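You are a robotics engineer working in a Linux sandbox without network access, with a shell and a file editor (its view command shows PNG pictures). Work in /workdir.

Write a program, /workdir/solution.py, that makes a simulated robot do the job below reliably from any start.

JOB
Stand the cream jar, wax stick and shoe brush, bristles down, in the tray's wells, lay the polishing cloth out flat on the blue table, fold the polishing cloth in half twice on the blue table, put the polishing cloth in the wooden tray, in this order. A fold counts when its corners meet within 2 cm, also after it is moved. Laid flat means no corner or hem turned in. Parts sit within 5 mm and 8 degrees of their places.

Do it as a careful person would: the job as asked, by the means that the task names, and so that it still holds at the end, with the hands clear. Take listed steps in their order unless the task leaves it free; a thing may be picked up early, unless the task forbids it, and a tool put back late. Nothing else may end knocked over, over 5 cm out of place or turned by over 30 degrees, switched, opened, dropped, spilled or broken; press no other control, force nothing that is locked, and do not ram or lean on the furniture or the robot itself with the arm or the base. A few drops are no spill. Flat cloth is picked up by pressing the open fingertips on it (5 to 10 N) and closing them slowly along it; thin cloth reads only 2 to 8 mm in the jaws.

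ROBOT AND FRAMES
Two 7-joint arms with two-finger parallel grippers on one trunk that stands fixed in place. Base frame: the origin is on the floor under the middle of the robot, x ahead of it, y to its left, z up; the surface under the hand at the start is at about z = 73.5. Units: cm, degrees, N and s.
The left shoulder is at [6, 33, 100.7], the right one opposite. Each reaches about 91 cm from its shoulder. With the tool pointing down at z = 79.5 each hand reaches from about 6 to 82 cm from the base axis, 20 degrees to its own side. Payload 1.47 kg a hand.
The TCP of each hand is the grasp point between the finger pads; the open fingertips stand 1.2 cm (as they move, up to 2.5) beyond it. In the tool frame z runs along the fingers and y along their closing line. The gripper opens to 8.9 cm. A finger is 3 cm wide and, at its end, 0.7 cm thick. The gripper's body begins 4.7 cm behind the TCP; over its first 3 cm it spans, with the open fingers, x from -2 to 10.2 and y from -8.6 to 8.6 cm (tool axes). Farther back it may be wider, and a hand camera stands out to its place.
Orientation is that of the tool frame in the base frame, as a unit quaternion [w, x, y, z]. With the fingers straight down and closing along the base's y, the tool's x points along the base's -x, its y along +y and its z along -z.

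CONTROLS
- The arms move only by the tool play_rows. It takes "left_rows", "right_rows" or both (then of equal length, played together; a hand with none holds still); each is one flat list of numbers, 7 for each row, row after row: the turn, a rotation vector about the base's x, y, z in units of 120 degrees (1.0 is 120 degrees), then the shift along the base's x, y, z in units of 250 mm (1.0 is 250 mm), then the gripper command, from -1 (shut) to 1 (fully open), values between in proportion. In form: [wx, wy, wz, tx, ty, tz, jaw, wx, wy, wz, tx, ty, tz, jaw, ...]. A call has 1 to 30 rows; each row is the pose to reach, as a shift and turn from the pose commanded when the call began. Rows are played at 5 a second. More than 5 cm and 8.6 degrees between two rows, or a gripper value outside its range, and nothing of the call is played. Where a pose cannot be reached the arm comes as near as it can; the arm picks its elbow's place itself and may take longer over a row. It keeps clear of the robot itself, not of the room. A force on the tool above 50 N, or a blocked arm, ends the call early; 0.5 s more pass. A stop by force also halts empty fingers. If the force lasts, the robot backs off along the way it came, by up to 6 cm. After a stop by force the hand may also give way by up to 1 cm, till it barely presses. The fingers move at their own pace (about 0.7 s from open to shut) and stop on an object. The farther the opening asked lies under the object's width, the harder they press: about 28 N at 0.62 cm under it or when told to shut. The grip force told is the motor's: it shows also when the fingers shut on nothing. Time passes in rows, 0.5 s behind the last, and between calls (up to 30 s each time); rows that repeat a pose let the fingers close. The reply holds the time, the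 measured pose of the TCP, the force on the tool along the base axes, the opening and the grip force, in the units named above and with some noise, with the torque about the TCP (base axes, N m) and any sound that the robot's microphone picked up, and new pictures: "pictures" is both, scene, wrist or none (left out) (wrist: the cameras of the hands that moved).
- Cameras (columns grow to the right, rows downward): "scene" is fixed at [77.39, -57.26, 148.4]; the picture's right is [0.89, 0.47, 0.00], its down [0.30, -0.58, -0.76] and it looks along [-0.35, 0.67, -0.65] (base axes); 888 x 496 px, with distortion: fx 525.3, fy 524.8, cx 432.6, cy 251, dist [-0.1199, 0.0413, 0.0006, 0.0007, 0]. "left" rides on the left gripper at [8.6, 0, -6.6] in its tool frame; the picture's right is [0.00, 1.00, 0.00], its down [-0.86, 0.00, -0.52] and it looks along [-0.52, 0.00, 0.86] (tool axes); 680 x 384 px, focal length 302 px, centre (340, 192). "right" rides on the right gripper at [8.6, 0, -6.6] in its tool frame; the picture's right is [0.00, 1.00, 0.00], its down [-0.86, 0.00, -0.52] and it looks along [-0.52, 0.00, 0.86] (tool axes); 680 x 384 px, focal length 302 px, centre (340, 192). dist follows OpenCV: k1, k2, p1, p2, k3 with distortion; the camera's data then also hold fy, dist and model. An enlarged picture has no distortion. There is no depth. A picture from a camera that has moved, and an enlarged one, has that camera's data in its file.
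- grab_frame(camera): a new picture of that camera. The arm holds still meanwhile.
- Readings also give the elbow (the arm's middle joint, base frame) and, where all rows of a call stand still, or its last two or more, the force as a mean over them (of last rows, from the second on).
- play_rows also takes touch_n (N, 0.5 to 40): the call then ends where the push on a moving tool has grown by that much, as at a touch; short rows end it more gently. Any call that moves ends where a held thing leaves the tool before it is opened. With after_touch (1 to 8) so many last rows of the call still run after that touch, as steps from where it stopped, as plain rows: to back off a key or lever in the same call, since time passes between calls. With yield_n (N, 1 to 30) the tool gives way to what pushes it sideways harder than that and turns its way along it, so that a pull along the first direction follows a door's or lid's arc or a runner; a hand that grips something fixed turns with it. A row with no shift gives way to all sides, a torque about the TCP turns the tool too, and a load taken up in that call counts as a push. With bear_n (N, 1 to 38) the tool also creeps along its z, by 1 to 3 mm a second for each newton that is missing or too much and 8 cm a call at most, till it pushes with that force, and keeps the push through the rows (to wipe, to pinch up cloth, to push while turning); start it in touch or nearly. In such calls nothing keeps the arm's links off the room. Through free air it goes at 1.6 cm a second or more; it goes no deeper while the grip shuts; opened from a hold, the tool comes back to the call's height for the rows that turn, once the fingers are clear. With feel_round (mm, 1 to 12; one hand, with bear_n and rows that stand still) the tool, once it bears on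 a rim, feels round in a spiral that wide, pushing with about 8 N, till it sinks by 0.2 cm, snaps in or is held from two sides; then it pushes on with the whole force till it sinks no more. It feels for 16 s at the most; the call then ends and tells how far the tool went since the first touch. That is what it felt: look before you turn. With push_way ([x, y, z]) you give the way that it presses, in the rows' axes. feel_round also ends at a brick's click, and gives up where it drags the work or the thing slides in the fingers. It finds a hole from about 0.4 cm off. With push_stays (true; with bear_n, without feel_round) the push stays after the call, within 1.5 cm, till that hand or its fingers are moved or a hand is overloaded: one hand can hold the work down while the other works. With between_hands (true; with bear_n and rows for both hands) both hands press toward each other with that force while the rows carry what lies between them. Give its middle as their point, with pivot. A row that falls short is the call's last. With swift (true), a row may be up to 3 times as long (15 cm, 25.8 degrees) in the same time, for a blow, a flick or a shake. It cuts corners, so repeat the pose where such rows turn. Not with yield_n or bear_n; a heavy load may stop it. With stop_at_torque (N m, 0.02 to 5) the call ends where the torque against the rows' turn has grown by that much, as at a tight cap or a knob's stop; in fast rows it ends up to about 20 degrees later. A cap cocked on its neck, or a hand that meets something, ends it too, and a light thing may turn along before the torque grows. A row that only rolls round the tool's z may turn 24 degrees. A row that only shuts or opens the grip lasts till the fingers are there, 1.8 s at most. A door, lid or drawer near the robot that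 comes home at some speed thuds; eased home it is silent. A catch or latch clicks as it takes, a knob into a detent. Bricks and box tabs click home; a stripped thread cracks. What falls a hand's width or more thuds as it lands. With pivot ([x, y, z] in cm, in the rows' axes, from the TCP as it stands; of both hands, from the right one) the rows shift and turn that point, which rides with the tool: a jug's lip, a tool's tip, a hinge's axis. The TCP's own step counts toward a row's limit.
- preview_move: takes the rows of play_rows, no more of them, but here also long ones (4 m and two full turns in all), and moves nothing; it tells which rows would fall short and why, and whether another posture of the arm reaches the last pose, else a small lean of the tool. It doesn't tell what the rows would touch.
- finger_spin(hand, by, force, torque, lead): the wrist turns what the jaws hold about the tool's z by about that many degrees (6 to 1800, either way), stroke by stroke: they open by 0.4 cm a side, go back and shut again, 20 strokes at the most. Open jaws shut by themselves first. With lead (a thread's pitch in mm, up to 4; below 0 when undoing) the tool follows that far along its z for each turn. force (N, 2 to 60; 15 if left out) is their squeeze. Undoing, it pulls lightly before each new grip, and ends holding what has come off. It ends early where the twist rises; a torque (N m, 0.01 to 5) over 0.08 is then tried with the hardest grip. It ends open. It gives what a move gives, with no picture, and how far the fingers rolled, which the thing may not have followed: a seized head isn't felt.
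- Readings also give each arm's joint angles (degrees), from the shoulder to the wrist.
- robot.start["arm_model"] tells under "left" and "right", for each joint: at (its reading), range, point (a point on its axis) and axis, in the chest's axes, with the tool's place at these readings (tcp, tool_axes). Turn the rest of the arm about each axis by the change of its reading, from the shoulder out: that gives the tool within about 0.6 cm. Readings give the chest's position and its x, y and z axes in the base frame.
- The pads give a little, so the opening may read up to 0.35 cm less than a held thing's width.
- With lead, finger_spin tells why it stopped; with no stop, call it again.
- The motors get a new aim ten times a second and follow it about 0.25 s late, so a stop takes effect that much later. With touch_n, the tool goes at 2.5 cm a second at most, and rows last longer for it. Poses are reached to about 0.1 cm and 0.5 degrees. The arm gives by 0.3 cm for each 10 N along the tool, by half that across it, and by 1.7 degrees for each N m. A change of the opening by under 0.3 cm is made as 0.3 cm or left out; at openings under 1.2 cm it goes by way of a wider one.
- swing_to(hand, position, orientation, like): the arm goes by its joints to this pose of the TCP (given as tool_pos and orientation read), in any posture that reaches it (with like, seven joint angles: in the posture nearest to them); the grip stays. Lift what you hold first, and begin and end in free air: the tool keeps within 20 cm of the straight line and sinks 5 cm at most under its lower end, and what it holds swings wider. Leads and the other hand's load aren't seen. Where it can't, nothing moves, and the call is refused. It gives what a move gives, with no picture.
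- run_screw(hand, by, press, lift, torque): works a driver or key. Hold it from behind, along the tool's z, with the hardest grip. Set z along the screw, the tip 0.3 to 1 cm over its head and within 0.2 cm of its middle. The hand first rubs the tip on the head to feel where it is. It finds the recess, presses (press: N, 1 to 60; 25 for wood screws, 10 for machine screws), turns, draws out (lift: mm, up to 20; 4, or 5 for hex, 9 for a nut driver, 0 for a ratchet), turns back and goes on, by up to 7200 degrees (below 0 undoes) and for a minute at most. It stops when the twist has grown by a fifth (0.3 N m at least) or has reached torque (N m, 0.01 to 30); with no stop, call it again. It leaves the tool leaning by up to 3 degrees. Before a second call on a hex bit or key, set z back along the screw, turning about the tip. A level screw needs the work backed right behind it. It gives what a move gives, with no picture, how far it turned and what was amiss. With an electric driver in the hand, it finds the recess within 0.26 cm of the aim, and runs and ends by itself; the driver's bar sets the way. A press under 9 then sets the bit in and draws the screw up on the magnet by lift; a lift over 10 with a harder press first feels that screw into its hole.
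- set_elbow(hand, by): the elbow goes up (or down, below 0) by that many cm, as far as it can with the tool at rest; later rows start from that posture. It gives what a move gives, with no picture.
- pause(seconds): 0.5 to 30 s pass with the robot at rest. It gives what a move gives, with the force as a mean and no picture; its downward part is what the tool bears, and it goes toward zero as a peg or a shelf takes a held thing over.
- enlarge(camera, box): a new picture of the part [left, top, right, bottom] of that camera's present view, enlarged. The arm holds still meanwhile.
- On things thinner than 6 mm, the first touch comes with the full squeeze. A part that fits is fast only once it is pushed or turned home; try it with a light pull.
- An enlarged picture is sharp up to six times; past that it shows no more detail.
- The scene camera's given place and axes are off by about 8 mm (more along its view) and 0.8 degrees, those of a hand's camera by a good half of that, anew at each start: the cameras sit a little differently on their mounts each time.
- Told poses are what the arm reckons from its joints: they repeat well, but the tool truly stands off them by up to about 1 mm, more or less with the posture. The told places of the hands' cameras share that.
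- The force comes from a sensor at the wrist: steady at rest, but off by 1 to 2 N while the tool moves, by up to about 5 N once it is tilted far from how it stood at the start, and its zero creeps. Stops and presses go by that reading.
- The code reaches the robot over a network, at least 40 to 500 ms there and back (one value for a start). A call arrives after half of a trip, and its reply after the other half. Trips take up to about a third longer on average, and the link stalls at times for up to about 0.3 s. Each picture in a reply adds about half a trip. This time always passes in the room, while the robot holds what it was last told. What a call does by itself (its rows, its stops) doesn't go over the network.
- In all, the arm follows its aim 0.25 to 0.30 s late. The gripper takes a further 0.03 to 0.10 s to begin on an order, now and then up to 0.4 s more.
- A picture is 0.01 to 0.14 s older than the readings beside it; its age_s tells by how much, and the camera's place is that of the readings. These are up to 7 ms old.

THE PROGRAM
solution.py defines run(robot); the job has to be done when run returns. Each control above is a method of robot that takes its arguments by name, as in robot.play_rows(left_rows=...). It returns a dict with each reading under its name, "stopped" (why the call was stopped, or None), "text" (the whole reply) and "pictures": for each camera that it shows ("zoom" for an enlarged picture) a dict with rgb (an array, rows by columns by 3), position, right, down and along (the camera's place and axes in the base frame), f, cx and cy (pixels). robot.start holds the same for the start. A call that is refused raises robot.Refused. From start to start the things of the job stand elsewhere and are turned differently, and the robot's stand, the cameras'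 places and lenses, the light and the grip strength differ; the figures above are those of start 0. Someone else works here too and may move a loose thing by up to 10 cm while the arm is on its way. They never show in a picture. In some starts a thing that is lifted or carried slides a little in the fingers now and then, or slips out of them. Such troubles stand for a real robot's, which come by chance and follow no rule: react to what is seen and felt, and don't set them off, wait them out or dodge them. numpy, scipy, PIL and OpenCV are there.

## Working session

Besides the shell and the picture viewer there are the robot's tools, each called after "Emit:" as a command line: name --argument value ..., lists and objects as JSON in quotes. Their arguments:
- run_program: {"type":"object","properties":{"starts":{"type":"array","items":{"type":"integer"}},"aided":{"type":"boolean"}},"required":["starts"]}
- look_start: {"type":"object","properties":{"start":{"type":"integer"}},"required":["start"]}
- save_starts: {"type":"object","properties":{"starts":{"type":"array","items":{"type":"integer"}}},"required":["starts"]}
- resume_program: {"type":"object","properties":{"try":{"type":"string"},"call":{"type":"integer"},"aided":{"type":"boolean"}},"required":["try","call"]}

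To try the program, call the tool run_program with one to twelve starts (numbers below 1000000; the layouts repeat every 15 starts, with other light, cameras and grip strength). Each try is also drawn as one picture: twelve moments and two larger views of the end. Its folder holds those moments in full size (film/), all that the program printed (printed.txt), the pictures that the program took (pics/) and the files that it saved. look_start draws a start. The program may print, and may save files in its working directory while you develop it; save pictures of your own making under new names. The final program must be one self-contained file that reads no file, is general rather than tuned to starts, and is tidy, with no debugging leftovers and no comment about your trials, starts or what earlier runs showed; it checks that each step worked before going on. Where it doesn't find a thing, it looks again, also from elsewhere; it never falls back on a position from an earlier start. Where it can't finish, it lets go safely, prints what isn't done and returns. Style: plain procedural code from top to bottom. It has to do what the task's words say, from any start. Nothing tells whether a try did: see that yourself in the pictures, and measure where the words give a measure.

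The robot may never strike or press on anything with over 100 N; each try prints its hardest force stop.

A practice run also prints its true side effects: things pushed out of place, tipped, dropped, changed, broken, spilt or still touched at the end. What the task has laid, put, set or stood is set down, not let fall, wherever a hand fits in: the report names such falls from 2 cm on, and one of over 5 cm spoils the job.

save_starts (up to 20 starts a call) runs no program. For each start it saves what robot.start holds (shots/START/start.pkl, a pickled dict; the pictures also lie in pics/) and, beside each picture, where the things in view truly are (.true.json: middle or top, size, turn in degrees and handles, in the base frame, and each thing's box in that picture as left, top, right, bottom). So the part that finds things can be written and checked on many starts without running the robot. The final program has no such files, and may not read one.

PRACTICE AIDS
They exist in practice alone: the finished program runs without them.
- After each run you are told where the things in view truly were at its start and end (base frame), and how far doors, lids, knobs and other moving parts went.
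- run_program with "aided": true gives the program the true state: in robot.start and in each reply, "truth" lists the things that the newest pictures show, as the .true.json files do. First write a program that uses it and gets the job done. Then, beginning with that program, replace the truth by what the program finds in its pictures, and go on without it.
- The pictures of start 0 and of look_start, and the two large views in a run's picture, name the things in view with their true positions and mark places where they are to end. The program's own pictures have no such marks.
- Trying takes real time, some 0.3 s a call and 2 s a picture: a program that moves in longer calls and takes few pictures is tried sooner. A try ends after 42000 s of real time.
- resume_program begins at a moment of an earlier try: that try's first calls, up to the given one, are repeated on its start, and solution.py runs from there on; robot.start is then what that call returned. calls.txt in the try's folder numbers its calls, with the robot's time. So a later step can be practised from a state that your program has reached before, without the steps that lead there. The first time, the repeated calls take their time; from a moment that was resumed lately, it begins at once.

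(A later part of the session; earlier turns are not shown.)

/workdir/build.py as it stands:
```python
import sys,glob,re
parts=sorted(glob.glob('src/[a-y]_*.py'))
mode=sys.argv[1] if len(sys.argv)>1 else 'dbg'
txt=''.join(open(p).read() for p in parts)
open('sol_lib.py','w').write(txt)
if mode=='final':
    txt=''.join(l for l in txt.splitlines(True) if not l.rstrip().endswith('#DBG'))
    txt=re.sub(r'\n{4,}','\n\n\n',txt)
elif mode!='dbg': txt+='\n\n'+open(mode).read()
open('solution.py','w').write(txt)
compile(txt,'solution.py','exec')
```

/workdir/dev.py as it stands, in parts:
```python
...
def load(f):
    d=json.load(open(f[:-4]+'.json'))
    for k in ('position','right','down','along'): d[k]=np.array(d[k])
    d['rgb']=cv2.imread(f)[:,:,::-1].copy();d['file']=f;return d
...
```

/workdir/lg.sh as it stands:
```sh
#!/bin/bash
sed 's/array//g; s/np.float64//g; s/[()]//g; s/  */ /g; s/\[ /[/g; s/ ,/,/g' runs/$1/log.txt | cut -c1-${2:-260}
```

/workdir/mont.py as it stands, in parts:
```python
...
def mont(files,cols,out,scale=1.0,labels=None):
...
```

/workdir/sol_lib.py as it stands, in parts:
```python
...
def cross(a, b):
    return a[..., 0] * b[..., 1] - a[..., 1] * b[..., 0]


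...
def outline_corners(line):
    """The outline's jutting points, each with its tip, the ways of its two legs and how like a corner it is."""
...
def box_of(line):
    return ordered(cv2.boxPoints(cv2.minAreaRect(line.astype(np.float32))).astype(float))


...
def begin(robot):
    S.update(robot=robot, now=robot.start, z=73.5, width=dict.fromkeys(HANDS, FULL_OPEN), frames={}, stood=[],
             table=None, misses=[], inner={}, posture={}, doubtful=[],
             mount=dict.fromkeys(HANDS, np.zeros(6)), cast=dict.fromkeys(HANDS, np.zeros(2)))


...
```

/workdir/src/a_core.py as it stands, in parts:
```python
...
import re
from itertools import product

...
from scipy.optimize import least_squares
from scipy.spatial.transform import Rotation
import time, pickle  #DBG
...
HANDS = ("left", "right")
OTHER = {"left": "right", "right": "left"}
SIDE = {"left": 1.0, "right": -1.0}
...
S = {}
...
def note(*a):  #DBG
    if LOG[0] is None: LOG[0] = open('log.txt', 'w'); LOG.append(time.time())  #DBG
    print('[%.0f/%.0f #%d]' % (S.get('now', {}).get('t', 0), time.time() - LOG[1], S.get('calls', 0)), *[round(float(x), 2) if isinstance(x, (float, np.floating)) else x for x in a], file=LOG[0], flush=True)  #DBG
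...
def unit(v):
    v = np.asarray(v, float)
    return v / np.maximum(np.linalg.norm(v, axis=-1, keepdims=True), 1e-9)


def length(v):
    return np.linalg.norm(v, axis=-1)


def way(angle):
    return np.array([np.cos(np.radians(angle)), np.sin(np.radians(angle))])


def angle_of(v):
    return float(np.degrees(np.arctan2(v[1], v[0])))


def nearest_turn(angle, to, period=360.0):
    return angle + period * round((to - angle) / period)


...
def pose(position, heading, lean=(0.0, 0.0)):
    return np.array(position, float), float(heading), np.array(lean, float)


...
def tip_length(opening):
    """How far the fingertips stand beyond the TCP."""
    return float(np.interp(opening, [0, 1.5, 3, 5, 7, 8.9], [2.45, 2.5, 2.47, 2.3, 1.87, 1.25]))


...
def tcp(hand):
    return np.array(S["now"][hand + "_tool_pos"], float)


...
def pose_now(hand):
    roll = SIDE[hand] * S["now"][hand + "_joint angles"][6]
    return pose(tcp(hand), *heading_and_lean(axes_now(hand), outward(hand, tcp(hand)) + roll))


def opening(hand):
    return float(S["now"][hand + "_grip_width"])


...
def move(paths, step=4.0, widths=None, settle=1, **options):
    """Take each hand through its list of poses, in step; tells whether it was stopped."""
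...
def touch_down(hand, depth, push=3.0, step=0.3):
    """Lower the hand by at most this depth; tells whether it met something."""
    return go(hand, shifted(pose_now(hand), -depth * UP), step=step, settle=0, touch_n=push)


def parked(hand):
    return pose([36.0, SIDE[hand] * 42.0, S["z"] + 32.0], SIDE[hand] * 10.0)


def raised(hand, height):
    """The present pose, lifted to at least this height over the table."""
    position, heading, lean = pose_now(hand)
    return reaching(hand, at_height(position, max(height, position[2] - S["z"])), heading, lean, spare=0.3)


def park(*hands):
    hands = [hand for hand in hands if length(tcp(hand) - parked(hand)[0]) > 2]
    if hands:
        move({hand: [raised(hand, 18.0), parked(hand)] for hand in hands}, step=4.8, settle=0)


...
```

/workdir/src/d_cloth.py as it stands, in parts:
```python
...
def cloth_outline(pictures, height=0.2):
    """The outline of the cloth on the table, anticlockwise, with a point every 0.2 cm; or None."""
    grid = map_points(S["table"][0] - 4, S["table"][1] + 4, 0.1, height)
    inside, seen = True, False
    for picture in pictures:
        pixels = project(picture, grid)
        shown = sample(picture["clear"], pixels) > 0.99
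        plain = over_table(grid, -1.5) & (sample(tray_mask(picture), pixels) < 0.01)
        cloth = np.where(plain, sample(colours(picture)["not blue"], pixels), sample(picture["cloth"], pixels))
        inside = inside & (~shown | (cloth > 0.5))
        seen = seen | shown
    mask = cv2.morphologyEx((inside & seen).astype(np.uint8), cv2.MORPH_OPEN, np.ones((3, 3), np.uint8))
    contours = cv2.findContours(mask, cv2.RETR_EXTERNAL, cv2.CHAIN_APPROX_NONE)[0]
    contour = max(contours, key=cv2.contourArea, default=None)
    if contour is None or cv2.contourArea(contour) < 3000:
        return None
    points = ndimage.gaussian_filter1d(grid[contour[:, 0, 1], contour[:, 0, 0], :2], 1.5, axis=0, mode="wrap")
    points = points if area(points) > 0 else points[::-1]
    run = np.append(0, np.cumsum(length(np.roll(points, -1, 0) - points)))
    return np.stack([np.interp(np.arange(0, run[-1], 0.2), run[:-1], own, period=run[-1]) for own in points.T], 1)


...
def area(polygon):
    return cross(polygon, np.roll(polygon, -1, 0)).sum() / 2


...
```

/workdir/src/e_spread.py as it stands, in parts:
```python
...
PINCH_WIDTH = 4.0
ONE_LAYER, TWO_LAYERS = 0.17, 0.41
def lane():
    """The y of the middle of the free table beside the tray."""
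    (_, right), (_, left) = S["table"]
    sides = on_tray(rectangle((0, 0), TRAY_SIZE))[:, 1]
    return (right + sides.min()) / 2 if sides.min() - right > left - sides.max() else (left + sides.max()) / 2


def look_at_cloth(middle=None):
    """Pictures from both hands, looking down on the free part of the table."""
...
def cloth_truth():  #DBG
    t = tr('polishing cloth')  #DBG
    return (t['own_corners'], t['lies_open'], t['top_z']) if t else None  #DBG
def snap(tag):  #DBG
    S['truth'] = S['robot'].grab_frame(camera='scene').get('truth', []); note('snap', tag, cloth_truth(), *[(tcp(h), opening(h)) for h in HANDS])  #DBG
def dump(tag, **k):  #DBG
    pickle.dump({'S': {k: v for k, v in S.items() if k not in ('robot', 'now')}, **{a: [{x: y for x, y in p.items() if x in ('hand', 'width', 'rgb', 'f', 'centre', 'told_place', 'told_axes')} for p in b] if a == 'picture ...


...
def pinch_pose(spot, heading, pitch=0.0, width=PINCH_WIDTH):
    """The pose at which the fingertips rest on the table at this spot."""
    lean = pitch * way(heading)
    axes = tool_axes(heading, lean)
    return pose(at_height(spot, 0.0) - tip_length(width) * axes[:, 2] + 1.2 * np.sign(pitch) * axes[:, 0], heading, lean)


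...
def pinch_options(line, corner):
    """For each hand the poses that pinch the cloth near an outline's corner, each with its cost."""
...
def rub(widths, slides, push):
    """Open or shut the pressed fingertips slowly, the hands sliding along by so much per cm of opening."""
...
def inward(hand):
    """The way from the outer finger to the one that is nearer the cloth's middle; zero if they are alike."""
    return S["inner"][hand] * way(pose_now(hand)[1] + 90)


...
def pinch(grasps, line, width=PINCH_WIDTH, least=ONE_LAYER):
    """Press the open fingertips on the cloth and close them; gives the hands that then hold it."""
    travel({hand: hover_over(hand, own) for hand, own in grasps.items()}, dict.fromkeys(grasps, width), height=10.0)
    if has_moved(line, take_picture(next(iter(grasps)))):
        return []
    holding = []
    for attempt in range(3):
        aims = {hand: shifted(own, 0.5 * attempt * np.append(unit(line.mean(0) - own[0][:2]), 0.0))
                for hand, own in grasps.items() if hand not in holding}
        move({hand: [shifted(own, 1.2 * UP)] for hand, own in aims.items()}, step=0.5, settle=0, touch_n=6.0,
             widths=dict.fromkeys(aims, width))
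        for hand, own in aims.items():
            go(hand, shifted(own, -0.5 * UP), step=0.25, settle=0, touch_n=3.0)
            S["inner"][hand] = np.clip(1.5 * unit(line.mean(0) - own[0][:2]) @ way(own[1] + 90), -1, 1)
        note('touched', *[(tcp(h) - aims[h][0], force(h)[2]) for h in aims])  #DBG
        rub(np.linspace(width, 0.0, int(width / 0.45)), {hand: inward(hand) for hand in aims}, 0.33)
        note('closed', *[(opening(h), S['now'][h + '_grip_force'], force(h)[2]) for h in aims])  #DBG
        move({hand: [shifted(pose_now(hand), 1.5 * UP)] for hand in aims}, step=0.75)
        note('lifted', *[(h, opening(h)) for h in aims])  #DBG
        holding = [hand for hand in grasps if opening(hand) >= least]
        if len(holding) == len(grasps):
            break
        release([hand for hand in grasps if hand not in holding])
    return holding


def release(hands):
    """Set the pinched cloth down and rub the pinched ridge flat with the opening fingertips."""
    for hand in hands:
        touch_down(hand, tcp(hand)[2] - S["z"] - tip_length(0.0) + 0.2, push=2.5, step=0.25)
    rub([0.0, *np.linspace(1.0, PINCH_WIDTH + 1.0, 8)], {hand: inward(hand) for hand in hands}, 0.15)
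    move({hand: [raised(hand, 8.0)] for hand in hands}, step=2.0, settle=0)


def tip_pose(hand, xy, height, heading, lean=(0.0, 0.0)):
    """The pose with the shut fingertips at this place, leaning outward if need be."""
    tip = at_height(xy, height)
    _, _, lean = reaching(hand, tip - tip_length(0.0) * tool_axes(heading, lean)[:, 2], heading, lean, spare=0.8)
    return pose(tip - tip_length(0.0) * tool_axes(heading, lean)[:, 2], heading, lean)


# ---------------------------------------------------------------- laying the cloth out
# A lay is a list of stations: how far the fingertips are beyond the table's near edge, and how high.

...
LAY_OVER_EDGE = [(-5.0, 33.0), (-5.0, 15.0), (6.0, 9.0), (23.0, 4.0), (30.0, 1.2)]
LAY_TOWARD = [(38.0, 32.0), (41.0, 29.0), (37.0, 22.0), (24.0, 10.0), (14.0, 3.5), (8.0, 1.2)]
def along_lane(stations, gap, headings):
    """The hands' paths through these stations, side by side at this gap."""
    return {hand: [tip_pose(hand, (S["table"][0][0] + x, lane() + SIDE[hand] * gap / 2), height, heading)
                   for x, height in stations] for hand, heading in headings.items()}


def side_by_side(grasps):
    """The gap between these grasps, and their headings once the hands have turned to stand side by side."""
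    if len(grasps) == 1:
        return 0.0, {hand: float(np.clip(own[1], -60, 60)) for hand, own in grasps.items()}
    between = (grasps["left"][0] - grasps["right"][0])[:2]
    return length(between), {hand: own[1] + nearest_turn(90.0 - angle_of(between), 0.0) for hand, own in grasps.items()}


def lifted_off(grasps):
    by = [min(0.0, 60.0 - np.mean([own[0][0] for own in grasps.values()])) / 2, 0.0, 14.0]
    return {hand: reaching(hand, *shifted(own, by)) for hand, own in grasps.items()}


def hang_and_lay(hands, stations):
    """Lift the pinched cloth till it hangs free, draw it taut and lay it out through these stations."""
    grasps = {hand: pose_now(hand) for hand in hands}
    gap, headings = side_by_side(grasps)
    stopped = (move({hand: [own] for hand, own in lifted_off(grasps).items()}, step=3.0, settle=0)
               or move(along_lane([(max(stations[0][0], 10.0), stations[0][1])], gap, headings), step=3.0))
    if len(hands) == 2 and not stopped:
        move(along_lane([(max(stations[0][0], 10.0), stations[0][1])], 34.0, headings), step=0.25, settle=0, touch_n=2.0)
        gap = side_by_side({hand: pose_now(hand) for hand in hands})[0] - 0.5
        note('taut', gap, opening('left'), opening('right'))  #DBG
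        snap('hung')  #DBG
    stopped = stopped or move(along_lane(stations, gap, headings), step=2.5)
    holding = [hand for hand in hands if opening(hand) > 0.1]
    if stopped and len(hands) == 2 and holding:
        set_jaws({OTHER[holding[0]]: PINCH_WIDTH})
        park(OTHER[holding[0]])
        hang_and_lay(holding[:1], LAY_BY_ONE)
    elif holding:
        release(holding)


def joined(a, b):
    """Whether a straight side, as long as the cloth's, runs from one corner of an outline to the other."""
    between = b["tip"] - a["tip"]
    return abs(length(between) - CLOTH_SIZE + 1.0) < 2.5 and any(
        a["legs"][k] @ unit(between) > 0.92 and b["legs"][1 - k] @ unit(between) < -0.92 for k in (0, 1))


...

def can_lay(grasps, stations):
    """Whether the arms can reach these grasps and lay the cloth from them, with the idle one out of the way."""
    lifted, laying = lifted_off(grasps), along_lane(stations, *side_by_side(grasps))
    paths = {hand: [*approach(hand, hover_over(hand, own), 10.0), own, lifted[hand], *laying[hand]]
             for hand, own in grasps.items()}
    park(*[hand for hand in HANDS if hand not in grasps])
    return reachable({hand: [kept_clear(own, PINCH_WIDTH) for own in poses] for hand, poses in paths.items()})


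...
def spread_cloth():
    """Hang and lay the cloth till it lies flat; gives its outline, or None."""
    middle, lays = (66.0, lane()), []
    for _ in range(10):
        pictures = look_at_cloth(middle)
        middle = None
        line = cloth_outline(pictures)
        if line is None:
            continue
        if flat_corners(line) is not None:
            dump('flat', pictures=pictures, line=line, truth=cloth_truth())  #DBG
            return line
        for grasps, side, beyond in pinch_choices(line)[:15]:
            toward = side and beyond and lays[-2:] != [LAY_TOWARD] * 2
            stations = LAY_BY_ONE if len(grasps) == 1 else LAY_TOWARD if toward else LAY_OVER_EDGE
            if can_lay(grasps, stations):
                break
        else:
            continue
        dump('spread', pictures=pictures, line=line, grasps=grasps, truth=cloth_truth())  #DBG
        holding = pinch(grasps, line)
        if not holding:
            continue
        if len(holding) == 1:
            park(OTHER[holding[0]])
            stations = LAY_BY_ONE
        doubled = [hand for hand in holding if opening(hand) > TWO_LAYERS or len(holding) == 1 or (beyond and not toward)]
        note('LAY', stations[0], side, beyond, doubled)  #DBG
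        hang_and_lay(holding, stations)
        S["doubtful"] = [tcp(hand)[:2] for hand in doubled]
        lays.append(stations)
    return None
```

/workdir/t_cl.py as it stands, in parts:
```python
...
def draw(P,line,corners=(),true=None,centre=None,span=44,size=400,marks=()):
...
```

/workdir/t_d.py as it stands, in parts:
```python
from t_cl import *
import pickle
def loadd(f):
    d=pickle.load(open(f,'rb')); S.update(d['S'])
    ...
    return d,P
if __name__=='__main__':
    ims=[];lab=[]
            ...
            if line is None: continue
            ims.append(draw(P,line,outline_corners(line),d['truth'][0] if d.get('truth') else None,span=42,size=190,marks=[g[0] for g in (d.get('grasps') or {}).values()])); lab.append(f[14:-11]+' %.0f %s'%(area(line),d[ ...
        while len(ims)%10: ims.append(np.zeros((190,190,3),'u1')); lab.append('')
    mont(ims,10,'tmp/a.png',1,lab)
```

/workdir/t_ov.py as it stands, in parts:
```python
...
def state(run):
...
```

```bash
cd /workdir && for r in 016_start7 016_start5 016_start0 009_start8; do echo $r; ./lg.sh $r 400 | grep -E 'choose|taut' | tail -6 | cut -d' ' -f3- | sed -E "s/([0-9]\.[0-9])[0-9]+/\1/g"; done; ./lg.sh 018_start3 200 | grep -E 'choices|touched|closed|lifted' | sed -n '9,19p' | cut -d' ' -f3-;  ./lg.sh 018_start4 200 | grep -E 'choices|touched|closed|lifted' | sed -n '13,22p' | cut -d' ' -f3-; grep '#133\]' runs/018_start5/log.txt | cut -c1-60; grep -n -E ' (2[6-9][0-9])\.' runs/018_start5/calls.txt | grep -E 'grab' | head -20 | cut -d: -f2 | tr '\n' ';'; which gcc cc g++; python3 -c "import mujoco"
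```

```text
016_start7
choose 3.6, {'left': [52.4, -8.3, 75.8], 33.8, [0., 0.], 'right': [63.4, -21.1, 75.8], 33.4, [0., 0.]}
taut 25.6 0.2 0.2
choose 13.9, {'left': [40.0, 4.2, 75.8], 69.4, [0., 0.], 'right': [59.3, -6.8, 75.8], 65.6, [0., 0.]}
taut 21.2 0.2 0.3
choose 14.6, {'left': [43.8, -0.0, 75.8], -5.8, [0., -0.], 'right': [43.4, -22.4, 75.8], 0.0, [0., 0.]}
taut 21.4 0.2 0.2
016_start5
choose 15.4, {'left': [57.2, 4.5, 75.9 ], -14.3, [0., -0.], 'right': [51.6, -16.7, 75.9 ], -16.8, [0., -0.]}
taut 21.5 0.2 0.2
choose 11.6, {'left': [39.6, -0.5, 75.9 ], 1.8, [0., 0.], 'right': [38.9, -22.2, 75.9 ], -1.4e-05, [0., -0.]}
taut 20.1 0.2 0.2
choose 15.4, {'left': [61.4, 3.1, 75.9 ], 6.7, [0., 0.], 'right': [63.2, -19.6, 75.9 ], -0.3, [0., -0.]}
taut 21.2 0.2 0.2
016_start0
choose 14.9, {'left': [66.0, -1.2, 75.8], 2.1, [0., 0.], 'right': [64.9, -23.9, 75.8], -5.1, [0., -0.]}
taut 21.2 0.2 0.2
choose 12.0, {'left': [67.7, 0.6, 75.8], 41.8, [0., 0.], 'right': [69.0, -22., 75.8], -9.7, [0., -0.]}
taut 20.8 0.2 0.2
choose 12.4, {'left': [68.8, 0.9, 75.8], -98.9, [-0., -0.], 'right': [68.5, -22.3, 75.8], -7.6, [0., -0.]}
taut 22.3 0.2 0.2
009_start8
snap taut [[32.7, -24.6, 81.4], [26.4, -23.0, 105.3], [26.4, 0.4, 105.4], [30.2, 3.4, 83.8]], 0.2, 108.1 [28.2, -0.1, 109.3], 0.2, [0.1, -6.2, -0.5] [27.8, -21.6, 109.0], 0.2, [0.1, 5.6, 0.2]
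choose 14.0, {'left': [49.0, 1.5, 75.9], -12.9, [0., -0.], 'right': [47.4, -22.0, 75.9], 0.1, [0., 0.]}
snap taut [[27.9, -21.4, 103.4], [32.2, -23.3, 81.9], [32.6, 4.2, 83.1], [26.2, 1.3, 104.8]], 0.1, 107.6 [28.3, 0.2, 108.9 ], 0.2, [0.4, -7.2, -0.3] [28.1, -22.2, 109.0], 0.6, [-0.3, 6.7, 0.1]
choose 16.2, {'left': [48.4, 1.3, 75.9], -3.6, [0., -0.], 'right': [47.8, -21.6, 75.9], -0.0, [0., -0.]}
snap taut [[34.0, -26.2, 82.6], [26.6, -23.1, 105.5], [26.0, -1.0, 105.0], [31.3, 1.7, 81.7]], 0.1, 107.6 [28.1, -0.2, 108.9], 0.2, [0.1, -7., 0. ] [28.2, -21.7, 108.9], 0.2, [0.1, 6.4, 0.1]
choose 14.6, {'left': [47.9, -0.8, 75.9], -8.1, [0., -0.], 'right': [48.4, -23.7, 75.9], -2.4, [0., -0.]}
choices -4.1, [[66., -10.], -54, [64., -33.], -2], np.False_, np.False_
touched [0.03, -0.01, 0.5 ], 1.7 [0.08, 0.02, 0.46], 1.4
closed 0.85, 19.1, 3.8 0.0, 23.1, 4.9
lifted 'left', 0.75 'right', 0.0
touched [0.08, -0.03, 0.41], 1.9
closed 0.07, 27.5, 5.0
lifted 'right', 0.05
touched [0.12, -0.02, 0.3 ], 1.2
closed 0.12, 28.3, 6.4
lifted 'right', 0.07
choices -3.9, [[60., -21.], -53], False, False
choices 3.2, [[50., -2.], -22, [69., -10.], -28], False, np.False_
touched [-0., -0.04, 0.35], 0.7 [0.09, 0.02, 0.73], 1.7
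closed 0.24, 11.9, 4.3 0.0, 19.3, 2.3
lifted 'left', 0.24 'right', 0.0
touched [0.1, 0.05, 0.32], 0.9
closed 0.16, 20.7, 3.7
lifted 'right', 0.16
touched [0.04, 0.07, 0.32], 1.0
closed 0.16, 23.6, 3.9
lifted 'right', 0.16
[283/546 #133] LOOK ([[37.4, 4.0, 73.6], [66.8, 4.7, 73.6], 
[283/546 #133] square [10.48  0.84 17.99 28.66 29.08 29.39] 
[283/547 #133] choices (np.float64(15.8), [(array([39.,  1.]
134 265.4 s grab_frame;141 283.3 s grab_frame;142 283.6 s grab_frame;145 287.6 s grab_frame;which: no gcc in (/usr/local/sbin:/usr/local/bin:/usr/sbin:/usr/bin:/sbin:/bin)
which: no cc in (/usr/local/sbin:/usr/local/bin:/usr/sbin:/usr/bin:/sbin:/bin)
which: no g++ in (/usr/local/sbin:/usr/local/bin:/usr/sbin:/usr/bin:/sbin:/bin)
```

```bash
cd /workdir && python3 - <<'E'
p='src/d_cloth.py'; s=open(p).read()
s=s.replace('''    contours = cv2.findContours(mask,''','''    mask = cv2.morphologyEx(mask, cv2.MORPH_CLOSE, cv2.getStructuringElement(cv2.MORPH_ELLIPSE, (13, 13)))
    contours = cv2.findContours(mask,''')
open(p,'w').write(s)
p='src/e_spread.py'; s=open(p).read()
s=s.replace("for hand in aims}, 0.33)","for hand in aims}, 0.42)")
open(p,'w').write(s)
E
cat > x_head.py <<'E'
def resume(robot, run):
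    begin(robot)
    S.update(pickle.load(open('/workdir/runs/%s/state.pkl' % run, 'rb')))
    S['now'] = robot.pause(seconds=0.5); S['calls'] = 0; S['inner'] = {}; S['doubtful'] = []
    S['width'] = {h: (opening(h) if opening(h) > 1 else 0.0) for h in HANDS}
E
cat x_head.py - > x1.py <<'E'

def cycle(edge, phi, back, tilt, inset=3.2, slide=0.0):
    P = look_at_cloth(); line = cloth_outline(P)
    nr, fr, fl, nl = box_of(line)
    ends = {'left': nl, 'right': nr} if edge == 'near' else {'left': fl, 'right': fr}
    across = unit(ends['left'] - ends['right']); fwd = np.array([across[1], -across[0]]) * (1 if edge == 'far' else -1)
    a, b = (1.7, inset) if phi == 90 else (3.3, 1.7) if phi == 0 else (3.1, 3.1)
    s = 1 if edge == 'far' else -1
    grasps = {h: pinch_pose(ends[h] - SIDE[h] * a * across - b * fwd, angle_of(across) - 90 + (-90 if phi == 90 else -SIDE[h] * s * phi)) for h in HANDS}
    dump('x', pictures=P, line=line, grasps=grasps, truth=cloth_truth())
    note('VARIANT', edge, phi, back, tilt, inset, slide, 'area before', area(line))
    holding = pinch(grasps, line)
    if len(holding) < 2:
        release(holding); return
    st = LAY_TOWARD if edge == 'near' else LAY_OVER_EDGE
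    g = {hand: pose_now(hand) for hand in HANDS}
    gap, headings = side_by_side(g)
    move({hand: [own] for hand, own in lifted_off(g).items()}, step=3.0, settle=0)
    move(along_lane([(max(st[0][0], 10.0), st[0][1])], gap, headings), step=3.0)
    move(along_lane([(max(st[0][0], 10.0), st[0][1])], 34.0, headings), step=0.25, settle=0, touch_n=2.0)
    gap = side_by_side({hand: pose_now(hand) for hand in HANDS})[0] - 0.5
    x = S['table'][0][0] + st[-1][0]
    if back is None:
        move(along_lane(st, gap, headings), step=2.5)
    else:
        paths = along_lane(st[:-2], gap, headings)
        for h in HANDS:
            y = lane() + SIDE[h] * gap / 2
            paths[h] += [tip_pose(h, (x + s * back, y), 5.0, headings[h], (s * tilt, 0))]
        move(paths, step=2.5)
        snap('over')
        move({h: [tip_pose(h, (x + s * back, lane() + SIDE[h] * gap / 2), 3.0, headings[h], (s * tilt, 0)), tip_pose(h, (x, lane() + SIDE[h] * gap / 2), 0.9, headings[h], (s * tilt, 0)), tip_pose(h, (x, lane() + SIDE[h] * gap / 2), 0.9, headings[h])] for h in HANDS}, step=1.0)
    snap('down')
    for hand in HANDS:
        touch_down(hand, tcp(hand)[2] - S["z"] - tip_length(0.0) + 0.2, push=2.5, step=0.25)
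    rub([0.0, *np.linspace(1.0, PINCH_WIDTH + 1.0, 8)], {hand: inward(hand) * (1 + slide) for hand in HANDS}, 0.15)
    move({hand: [raised(hand, 8.0)] for hand in HANDS}, step=2.0, settle=0)

def run(robot):
    resume(robot, '018_start5')
    cycle('far', 90, 2.5, 0, slide=0.6)
    cycle('near', 90, 2.5, 0, slide=0.6)
    cycle('far', 90, 0.0, 30)
    cycle('near', 90, 0.0, 25)
    cycle('far', 45, 0.5, 0)
    cycle('near', 45, 0.5, 0)
    cycle('far', 0, None, 0)
    cycle('near', 0, None, 0)
    P = look_at_cloth(); line = cloth_outline(P); dump('x', pictures=P, line=line, truth=cloth_truth())
E
python3 build.py x1.py
```

```text
(no output)
```

Emit:
resume_program --try "018_start5" --call 142 --aided true

```text
start 5: the program ran to its end; ended at 623 s after 172 calls; force stops 0; side effects: none; picture: runs/019_start5/film.png
truly, at the start (base frame, cm): shoe brush middle [73.2, 22.4, 75.2], turned 158.0 degrees; cream jar middle [67.4, 2.7, 75.5], turned -8.0 degrees; wax stick middle [73.4, 12.5, 76.4], turned -149.0 degrees; polishing cloth middle [78.1, -8.3, 75.5], its own corners [[72.6, 1.1, 73.6], [76.4, -8.7, 73.6], [87.0, -17.2, 69.8], [72.0, -7.4, 73.6]], 24% lying open; blue table top [59.0, 0.5, 73.5], turned 0.0 degrees; wooden tray top [48.5, 20.0, 74.1], turned -90.0 degrees; ninth strap end middle [58.6, -38.8, 82.3], turned to 125.0 degrees (shut 0.0, open 125.0); small punch middle [39.8, 40.0, 76.5], turned -90.0 degrees; small punch middle [44.2, 40.0, 76.5], turned -90.0 degrees; small punch middle [35.4, 40.0, 76.5], turned -90.0 degrees; first strap end middle [62.2, -38.3, 82.2], turned to 125.0 degrees (shut 0.0, open 125.0); medium punch middle [48.6, 40.0, 76.5], turned -90.0 degrees; wooden tray middle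 [52.0, 20.0, 74.8], turned -90.0 degrees; medium punch middle [37.6, 44.0, 76.5], turned -90.0 degrees; large punch middle [42.0, 44.0, 76.5], turned -90.0 degrees; medium punch middle [46.4, 44.0, 76.5], turned -90.0 degrees
truly, at the end (base frame, cm): shoe brush middle [61.9, 24.6, 75.8], turned 90.0 degrees; cream jar middle [61.8, 17.0, 76.1], turned -98.0 degrees; wax stick middle [61.8, 12.1, 77.0], turned 121.0 degrees; polishing cloth middle [55.8, -10.7, 73.7], its own corners [[40.9, 3.8, 74.0], [69.9, 4.1, 73.6], [70.3, -25.5, 73.6], [41.5, -25.6, 73.6]], 98% lying open; blue table top [59.0, 0.5, 73.5], turned 0.0 degrees; wooden tray top [48.5, 20.0, 74.1], turned -90.0 degrees; ninth strap end middle [58.6, -38.8, 82.3], turned to 125.0 degrees (shut 0.0, open 125.0); first strap end middle [62.2, -38.3, 82.2], turned to 125.0 degrees (shut 0.0, open 125.0); second strap end middle [64.5, -38.3, 82.2], turned to 125.0 degrees (shut 0.0, open 125.0); eighth strap end middle [58.6, -45.2, 82.3], turned to 125.0 degrees (shut 0.0, open 125.0); third strap end middle [67.0, -38.7, 82.2], turned to 125.0 degrees (shut 0.0, open 125.0); seventh strap end middle [62.9, -45.6, 82.2], turned to 125.0 degrees (shut 0.0, open 125.0); moulded upper middle [61.2, -42.1, 78.1], turned 0.0 degrees; wooden tray middle [52.0, 20.0, 74.8], turned -90.0 degrees; fourth strap end middle [68.9, -41.2, 82.2], turned to 125.0 degrees (shut 0.0, open 125.0); sixth strap end middle [65.4, -45.2, 82.2], turned to 125.0 degrees (shut 0.0, open 125.0)
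truly, parts that move: ninth strap end turns from 0 (shut) to 125 (open) degrees: 125 at the start, 125 to 125 on the way, 125 at the end; first strap end turns from 0 (shut) to 125 (open) degrees: 125 at the start, 125 to 125 on the way, 125 at the end; eighth strap end turns from 0 (shut) to 125 (open) degrees: 125 at the start, 125 to 125 on the way, 125 at the end; third strap end turns from 0 (shut) to 125 (open) degrees: 125 at the start, 125 to 125 on the way, 125 at the end; fourth strap end turns from 0 (shut) to 125 (open) degrees: 125 at the start, 125 to 125 on the way, 125 at the end; fifth strap end turns from 0 (shut) to 125 (open) degrees: 125 at the start, 125 to 125 on the way, 125 at the end; seventh strap end turns from 0 (shut) to 125 (open) degrees: 125 at the start, 125 to 125 on the way, 125 at the end; sixth strap end turns from 0 (shut) to 125 (open) degrees: 125 at the start, 125 to 125 on the way, 125 at the end
```

```bash
cd /workdir; ./lg.sh 019_start5 215 | grep -E 'VARIANT|LOOK|snap|lifted|!!' | cut -d' ' -f3- | sed -E 's/\]\], ([0-9.]+), [0-9.]+ /]] \1 /'; sed -i 's/span=42,size=190/span=42,size=SZ/; s/np.zeros((190,190,3)/np.zeros((SZ,SZ,3)/; s/len(ims)%10/len(ims)%NC/; s/mont(ims,10/mont(ims,NC/; s/^import pickle/import pickle,os\nSZ=int(os.environ.get("SZ",190)); NC=int(os.environ.get("NC",10))/' t_d.py; SZ=300 NC=5 python3 t_d.py 019_start5
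```

```text
LOOK [[37.4, 4.0, 73.6], [66.8, 4.7, 73.6], [67.6, -24.4, 73.9], [38.7, -25.3, 73.6]], 0.98, 74.4
VARIANT far 90 2.5 0 3.2 0.6 area before 847.62
lifted 'left', 0.24 'right', 0.24
snap over [[43.7, 3.4, 73.7], [68.7, 2.7, 76.9], [68.5, -24.8, 77.9], [45.2, -26.2, 73.6]] 0.83 [67.17, 2.3, 80.94], 0.24 [67.01, -23.73, 80.89], 0.24
snap down [[43.4, 3.5, 73.6], [66.8, 2.9, 73.6], [65.9, -24.8, 73.6], [45.2, -26.1, 73.6]] 0.77 [64.59, 2.37, 76.83], 0.24 [64.67, -23.73, 76.87], 0.24
LOOK [[46.7, 6.3, 73.7], [73.4, 3.3, 73.6], [70.4, -25.5, 73.6], [44.5, -23.3, 73.6]], 0.9, 75.9
VARIANT near 90 2.5 0 3.2 0.6 area before 766.39
lifted 'left', 0.28 'right', 0.24
snap over [[39.4, 4.3, 77.0], [63.2, 3.6, 73.6], [63.3, -25.5, 73.6], [39.4, -25.6, 77.0]] 0.79 [40.15, 2.76, 80.77], 0.28 [40.12, -24.18, 80.96], 0.24
snap down [[41.3, 4.3, 73.6], [63.1, 3.7, 73.6], [63.3, -25.5, 73.6], [41.2, -25.6, 73.6]] 0.74 [42.57, 2.74, 76.88], 0.28 [42.63, -24.17, 76.83], 0.24
LOOK [[37.5, 4.2, 73.6], [62.9, 3.8, 73.6], [63.3, -25.5, 73.6], [36.3, -25.0, 73.6]], 0.87, 75.8
VARIANT far 90 0.0 30 3.2 0.0 area before 754.6
lifted 'left', 0.24 'right', 0.24
snap over [[41.3, 4.2, 73.6], [66.0, 3.8, 77.8], [66.1, -25.1, 78.3], [41.0, -25.5, 73.7]] 0.85 [63.4, 2.18, 80.6 ], 0.24 [63.4, -23.62, 80.57], 0.24
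snap down [[43.0, 5.6, 73.6], [65.9, 3.9, 73.7], [65.9, -25.0, 73.6], [40.8, -24.1, 73.6]] 0.85 [64.53, 2.2, 76.84], 0.24 [64.58, -23.6, 76.89], 0.24
LOOK [[46.6, 8.3, 73.7], [70.7, 3.6, 73.7], [68.7, -25.6, 73.6], [40.9, -20.9, 73.6]], 0.91, 76.2
VARIANT near 90 0.0 25 3.2 0.0 area before 781.3
lifted 'left', 0.28 'right', 0.24
snap over [[41.4, 4.3, 77.7], [65.8, 3.9, 73.6], [65.5, -25.3, 73.6], [41.2, -25.6, 77.8]] 0.82 [43.64, 2.82, 80.66], 0.28 [43.62, -24.22, 80.73], 0.24
snap down [[41.3, 4.2, 73.6], [64.6, 4.2, 73.6], [64.7, -25.2, 73.6], [41.3, -25.7, 73.6]] 0.79 [42.59, 2.74, 76.83], 0.24 [42.64, -24.23, 76.85], 0.24
LOOK [[37.6, 3.9, 73.6], [64.6, 1.1, 73.6], [60.9, -28.1, 73.6], [36.1, -25.1, 73.6]], 0.9, 76.1
VARIANT far 45 0.5 0 3.2 0.0 area before 775.22
lifted 'left', 0.24 'right', 0.2
snap over [[41.6, 4.1, 73.7], [65.8, 1.4, 76.0], [67.9, -22.4, 77.4], [42.1, -25.4, 73.6]] 0.89 [65.02, 0.13, 80.95], 0.24 [65.08, -21.58, 80.89], 0.2
snap down [[41.6, 4.1, 73.6], [66.1, 2.3, 73.6], [67.7, -22.2, 74.4], [42.1, -25.4, 73.6]] 0.88 [64.65, 0.14, 76.81], 0.24 [64.63, -21.49, 76.96], 0.2
LOOK [[42.5, 1.1, 73.6], [70.3, 1.8, 73.6], [71.9, -26.1, 73.6], [44.2, -28.4, 73.6]], 0.94, 75.0
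VARIANT near 45 0.5 0 3.2 0.0 area before 805.84
lifted 'left', 0.2 'right', 0.24
snap over [[38.5, -0.2, 76.8], [65.3, 2.6, 73.6], [65.4, -26.3, 73.6], [41.7, -22.7, 76.5]] 0.85 [42.12, 0.28, 80.93], 0.15 [42.14, -21.62, 80.9 ], 0.24
snap down [[38.6, -1.3, 74.6], [65.4, 2.5, 73.6], [65.3, -26.5, 73.6], [41.6, -23.3, 73.6]] 0.85 [42.78, 0.15, 77.16], 0.15 [42.59, -21.66, 76.85], 0.24
LOOK [[37.8, -1.1, 74.0], [65.3, 2.4, 73.6], [65.0, -26.8, 73.6], [38.3, -26.2, 73.9]], 0.89, 75.3
VARIANT far 0 None 0 3.2 0.0 area before 757.6
lifted 'left', 0.24 'right', 0.24
snap down [[37.5, 4.7, 74.0], [66.3, 0.9, 73.6], [65.9, -22.1, 73.6], [36.9, -24.8, 74.2]] 0.93 [64.54, -0.28, 77.07], 0.24 [64.53, -21.06, 77.06], 0.24
LOOK [[37.8, 4.3, 74.1], [66.6, 3.3, 73.6], [65.9, -26.3, 73.6], [36.8, -24.8, 74.1]], 0.98, 74.3
VARIANT near 0 None 0 3.2 0.0 area before 851.28
lifted 'left', 0.24 'right', 0.24
snap down [[41.3, 1.1, 74.0], [69.9, 4.1, 73.6], [70.3, -25.5, 73.6], [41.5, -22.5, 73.6]] 0.93 [42.61, -0.08, 77.19], 0.24 [42.62, -21.35, 77.17], 0.24
LOOK [[40.9, 3.8, 74.0], [69.9, 4.1, 73.6], [70.3, -25.5, 73.6], [41.5, -25.6, 73.6]], 0.98, 74.4
```

View /workdir/tmp/a.png

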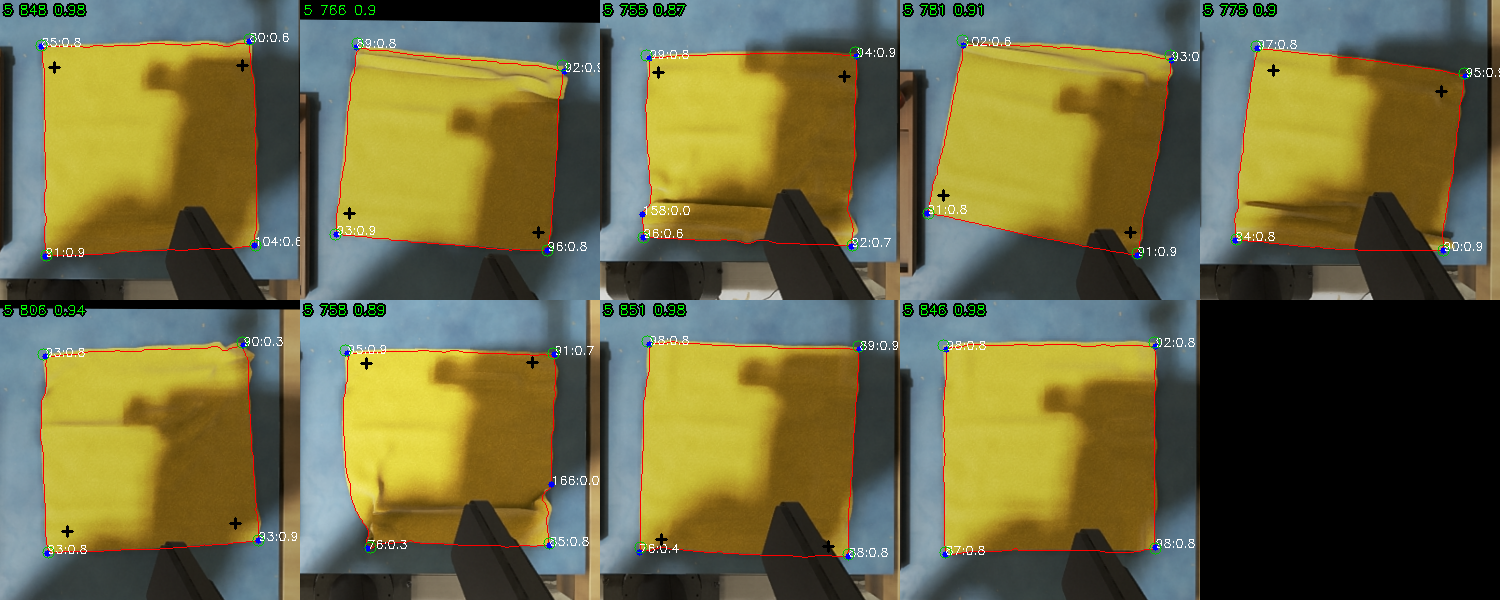

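```bash
cd /workdir && python3 - <<'E'
p='src/a_core.py'; s=open(p).read()
s=s.replace("return pose([36.0, SIDE[hand] * 42.0, S[\"z\"] + 32.0], SIDE[hand] * 10.0)","return pose([36.0, SIDE[hand] * 47.0 - 5.0, S[\"z\"] + 32.0], SIDE[hand] * 10.0)")
open(p,'w').write(s)
p='src/e_spread.py'; s=open(p).read()
a=s.index("# A lay is a list"); b=s.index("def side_by_side")
s=s[:a]+'''# A lay is a list of stations: how far the fingertips are beyond the table's near edge, how far each hand is
# to its own side of where it would be in the lane, and how high.

LAY_BY_ONE = [(12.0, -6.0, 39.0), (4.0, -11.0, 39.0), (6.0, -10.0, 34.0), (23.0, 2.0, 14.0), (37.0, 12.0, 1.5)]
LAY_OVER_EDGE = [(10.0, 0.0, 33.0), (-5.0, 0.0, 33.0), (-5.0, 0.0, 15.0), (6.0, 0.0, 9.0), (24.0, 0.0, 4.0),
                 (32.0, 0.0, 1.2)]
LAY_TOWARD = [(38.0, 0.0, 33.0), (42.0, 0.0, 31.0), (38.0, 0.0, 25.0), (24.0, 0.0, 11.0), (13.0, 0.0, 3.5),
              (5.5, 0.0, 1.2)]


def along_lane(stations, gap, headings):
    """The hands' paths through these stations, side by side at this gap."""
    return {hand: [tip_pose(hand, (S["table"][0][0] + x, lane() + SIDE[hand] * (gap / 2 + aside)), height, heading)
                   for x, aside, height in stations] for hand, heading in headings.items()}


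'''+s[b:]
s=s.replace("[(max(stations[0][0], 10.0), stations[0][1])]","stations[:1]")
s=s.replace("        snap('hung')  #DBG\n","")
a=s.index("def joined"); b=s.index("def can_lay")
s=s[:a]+'''def pinch_places(line):
    """The outline's most promising corners, and the ends of the straight edges that run from the best of them."""
    places = sorted(outline_corners(line), key=lambda corner: -corner["likeness"] + corner["angle"] / 500)[:7]
    for corner, k in product(places[:3], (0, 1)):
        index = (corner["index"] + (1 - 2 * k) * int(corner["runs"][k] / 0.2 - 10)) % len(line)
        if corner["runs"][k] > 15 and min(length(line[index] - place["tip"]) for place in places) > 3:
            places.append({"tip": line[index], "legs": [corner["legs"][k]] * 2, "runs": [0.0, 0.0],
                           "angle": 180.0, "likeness": 0.0})
    for place in places:
        place["trust"] = 0.3 if any(length(place["tip"] - spot) < 8 for spot in S["doubtful"]) else 1.0
        place["odds"] = place["trust"] * place["likeness"]
        place["worth"] = 5 * place["odds"] + place["trust"] * np.clip((150 - place["angle"]) / 40, 0, 1.5)
        place["options"] = pinch_options(line, place)
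    return places


def on_edge(corner, place):
    """The odds that this place lies on the cloth's edge that runs from this corner."""
    between = place["tip"] - corner["tip"]
    return corner["odds"] * any(leg @ unit(between) > 0.93 and run > 0.8 * length(between) - 1
                                for leg, run in zip(corner["legs"], corner["runs"]))


def pinch_choices(line):
    """Ways to pinch the cloth, by how much they promise to open it: grasps, whether they hold a whole side
    and whether the cloth lies beyond the hands."""
    places = pinch_places(line)
    choices = [(place["worth"] - cost - 7, {hand: own}, False, False) for place, hand in product(places, HANDS)
               for cost, own in sorted(place["options"][hand], key=lambda option: option[0])[:1]]
    for a, b in product(places, places):
        between = a["tip"] - b["tip"]
        span, turn = length(between), nearest_turn(90.0 - angle_of(between), 0.0)
        if span < 13 or abs(turn) > 110 or max(a["trust"], b["trust"]) < 1:
            continue
        side = 26.5 < span < 31.5 and min(on_edge(a, b), on_edge(b, a)) > 0.3
        beyond = cross(line.mean(0) - b["tip"], between) > 0
        worth = (a["worth"] + b["worth"] + 6 * (on_edge(a, b) + on_edge(b, a)) * min(1.0, span / 27)
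                 + (0.5 + 4 * side) * (not beyond) - max(0.0, span - 31) - abs(turn) / 90)
        options = [sorted(((cost + (0.3 + 4 * side) * abs(way(own[1] + turn)[1]) + max(0.0, abs(own[1] + turn) - 100) / 5, own)
                           for cost, own in place["options"][hand]), key=lambda option: option[0])[:8]
                   for hand, place in zip(HANDS, (a, b))]
        pairs = sorted(((worth - left_cost - right_cost, {"left": left, "right": right}, side, beyond)
                        for (left_cost, left), (right_cost, right) in product(*options)), key=lambda pair: -pair[0])
        apart = (pair for pair in pairs if cdist(*map(hand_points, pair[1].values())).min() > 2.5)
        choices += islice(apart, 2)
    note('choices', *[(round(c[0], 1), [(o[0][:2].round(), round(o[1])) for o in c[1].values()], c[2], c[3]) for c in sorted(choices, key=lambda choice: -choice[0])[:1]])  #DBG
    return [choice[1:] for choice in sorted(choices, key=lambda choice: -choice[0])]


'''+s[b:]
s=s.replace("for _ in range(10):\n        pictures = look_at_cloth(middle)","for _ in range(12):\n        pictures = look_at_cloth(middle)")
s=s.replace("lays[-2:] != [LAY_TOWARD] * 2","lays[-1:] != [LAY_TOWARD]")
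a=s.index("        if len(holding) == 1:\n            park(OTHER"); 
s=s[:a]+'''        doubled = [hand for hand in holding if opening(hand) > TWO_LAYERS]
        if side and (doubled or len(holding) == 1) and not S["doubtful"]:
            S["doubtful"] = [own[0][:2] for hand, own in grasps.items() if hand in doubled or hand not in holding]
            release(holding)
            continue
        if len(holding) == 1:
            park(OTHER[holding[0]])
            stations = LAY_BY_ONE
        note('LAY', stations[0], side, beyond, doubled)  #DBG
        hang_and_lay(holding, stations)
        S["doubtful"] = [tcp(hand)[:2] for hand in holding
                         if hand in doubled or not side or len(holding) == 1 or (beyond and not toward)]
        lays.append(stations)
    return None
'''
open(p,'w').write(s)
p='src/a_core.py'; s=open(p).read()
s=s.replace("from itertools import product","from itertools import islice, product").replace("from scipy.spatial.transform","from scipy.spatial.distance import cdist\nfrom scipy.spatial.transform")
open(p,'w').write(s)
E
python3 build.py && cat > t_p.py <<'E'
from t_d import *
import time
L.note=lambda *a:None
ims=[];lab=[]
for run in sys.argv[1:]:
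  for f in sorted(glob.glob(f'runs/{run}/d*.pkl'))[:8]:
    d,P=loadd(f); S.setdefault('doubtful',[]); S['calls']=0; t=time.time()
    line=cloth_outline(P); c=pinch_choices(line)
    ims.append(draw(P,line,outline_corners(line),d['truth'][0],span=42,size=230,marks=[g[0] for g in c[0][0].values()])); lab.append('%s %.1fs %s %s'%(f[14:-11],time.time()-t,c[0][1],c[0][2]))
mont(ims,8,'tmp/a.png',1,lab)
E
python3 t_p.py 018_start{0,3,8,4}
```

```text
(no output)
```

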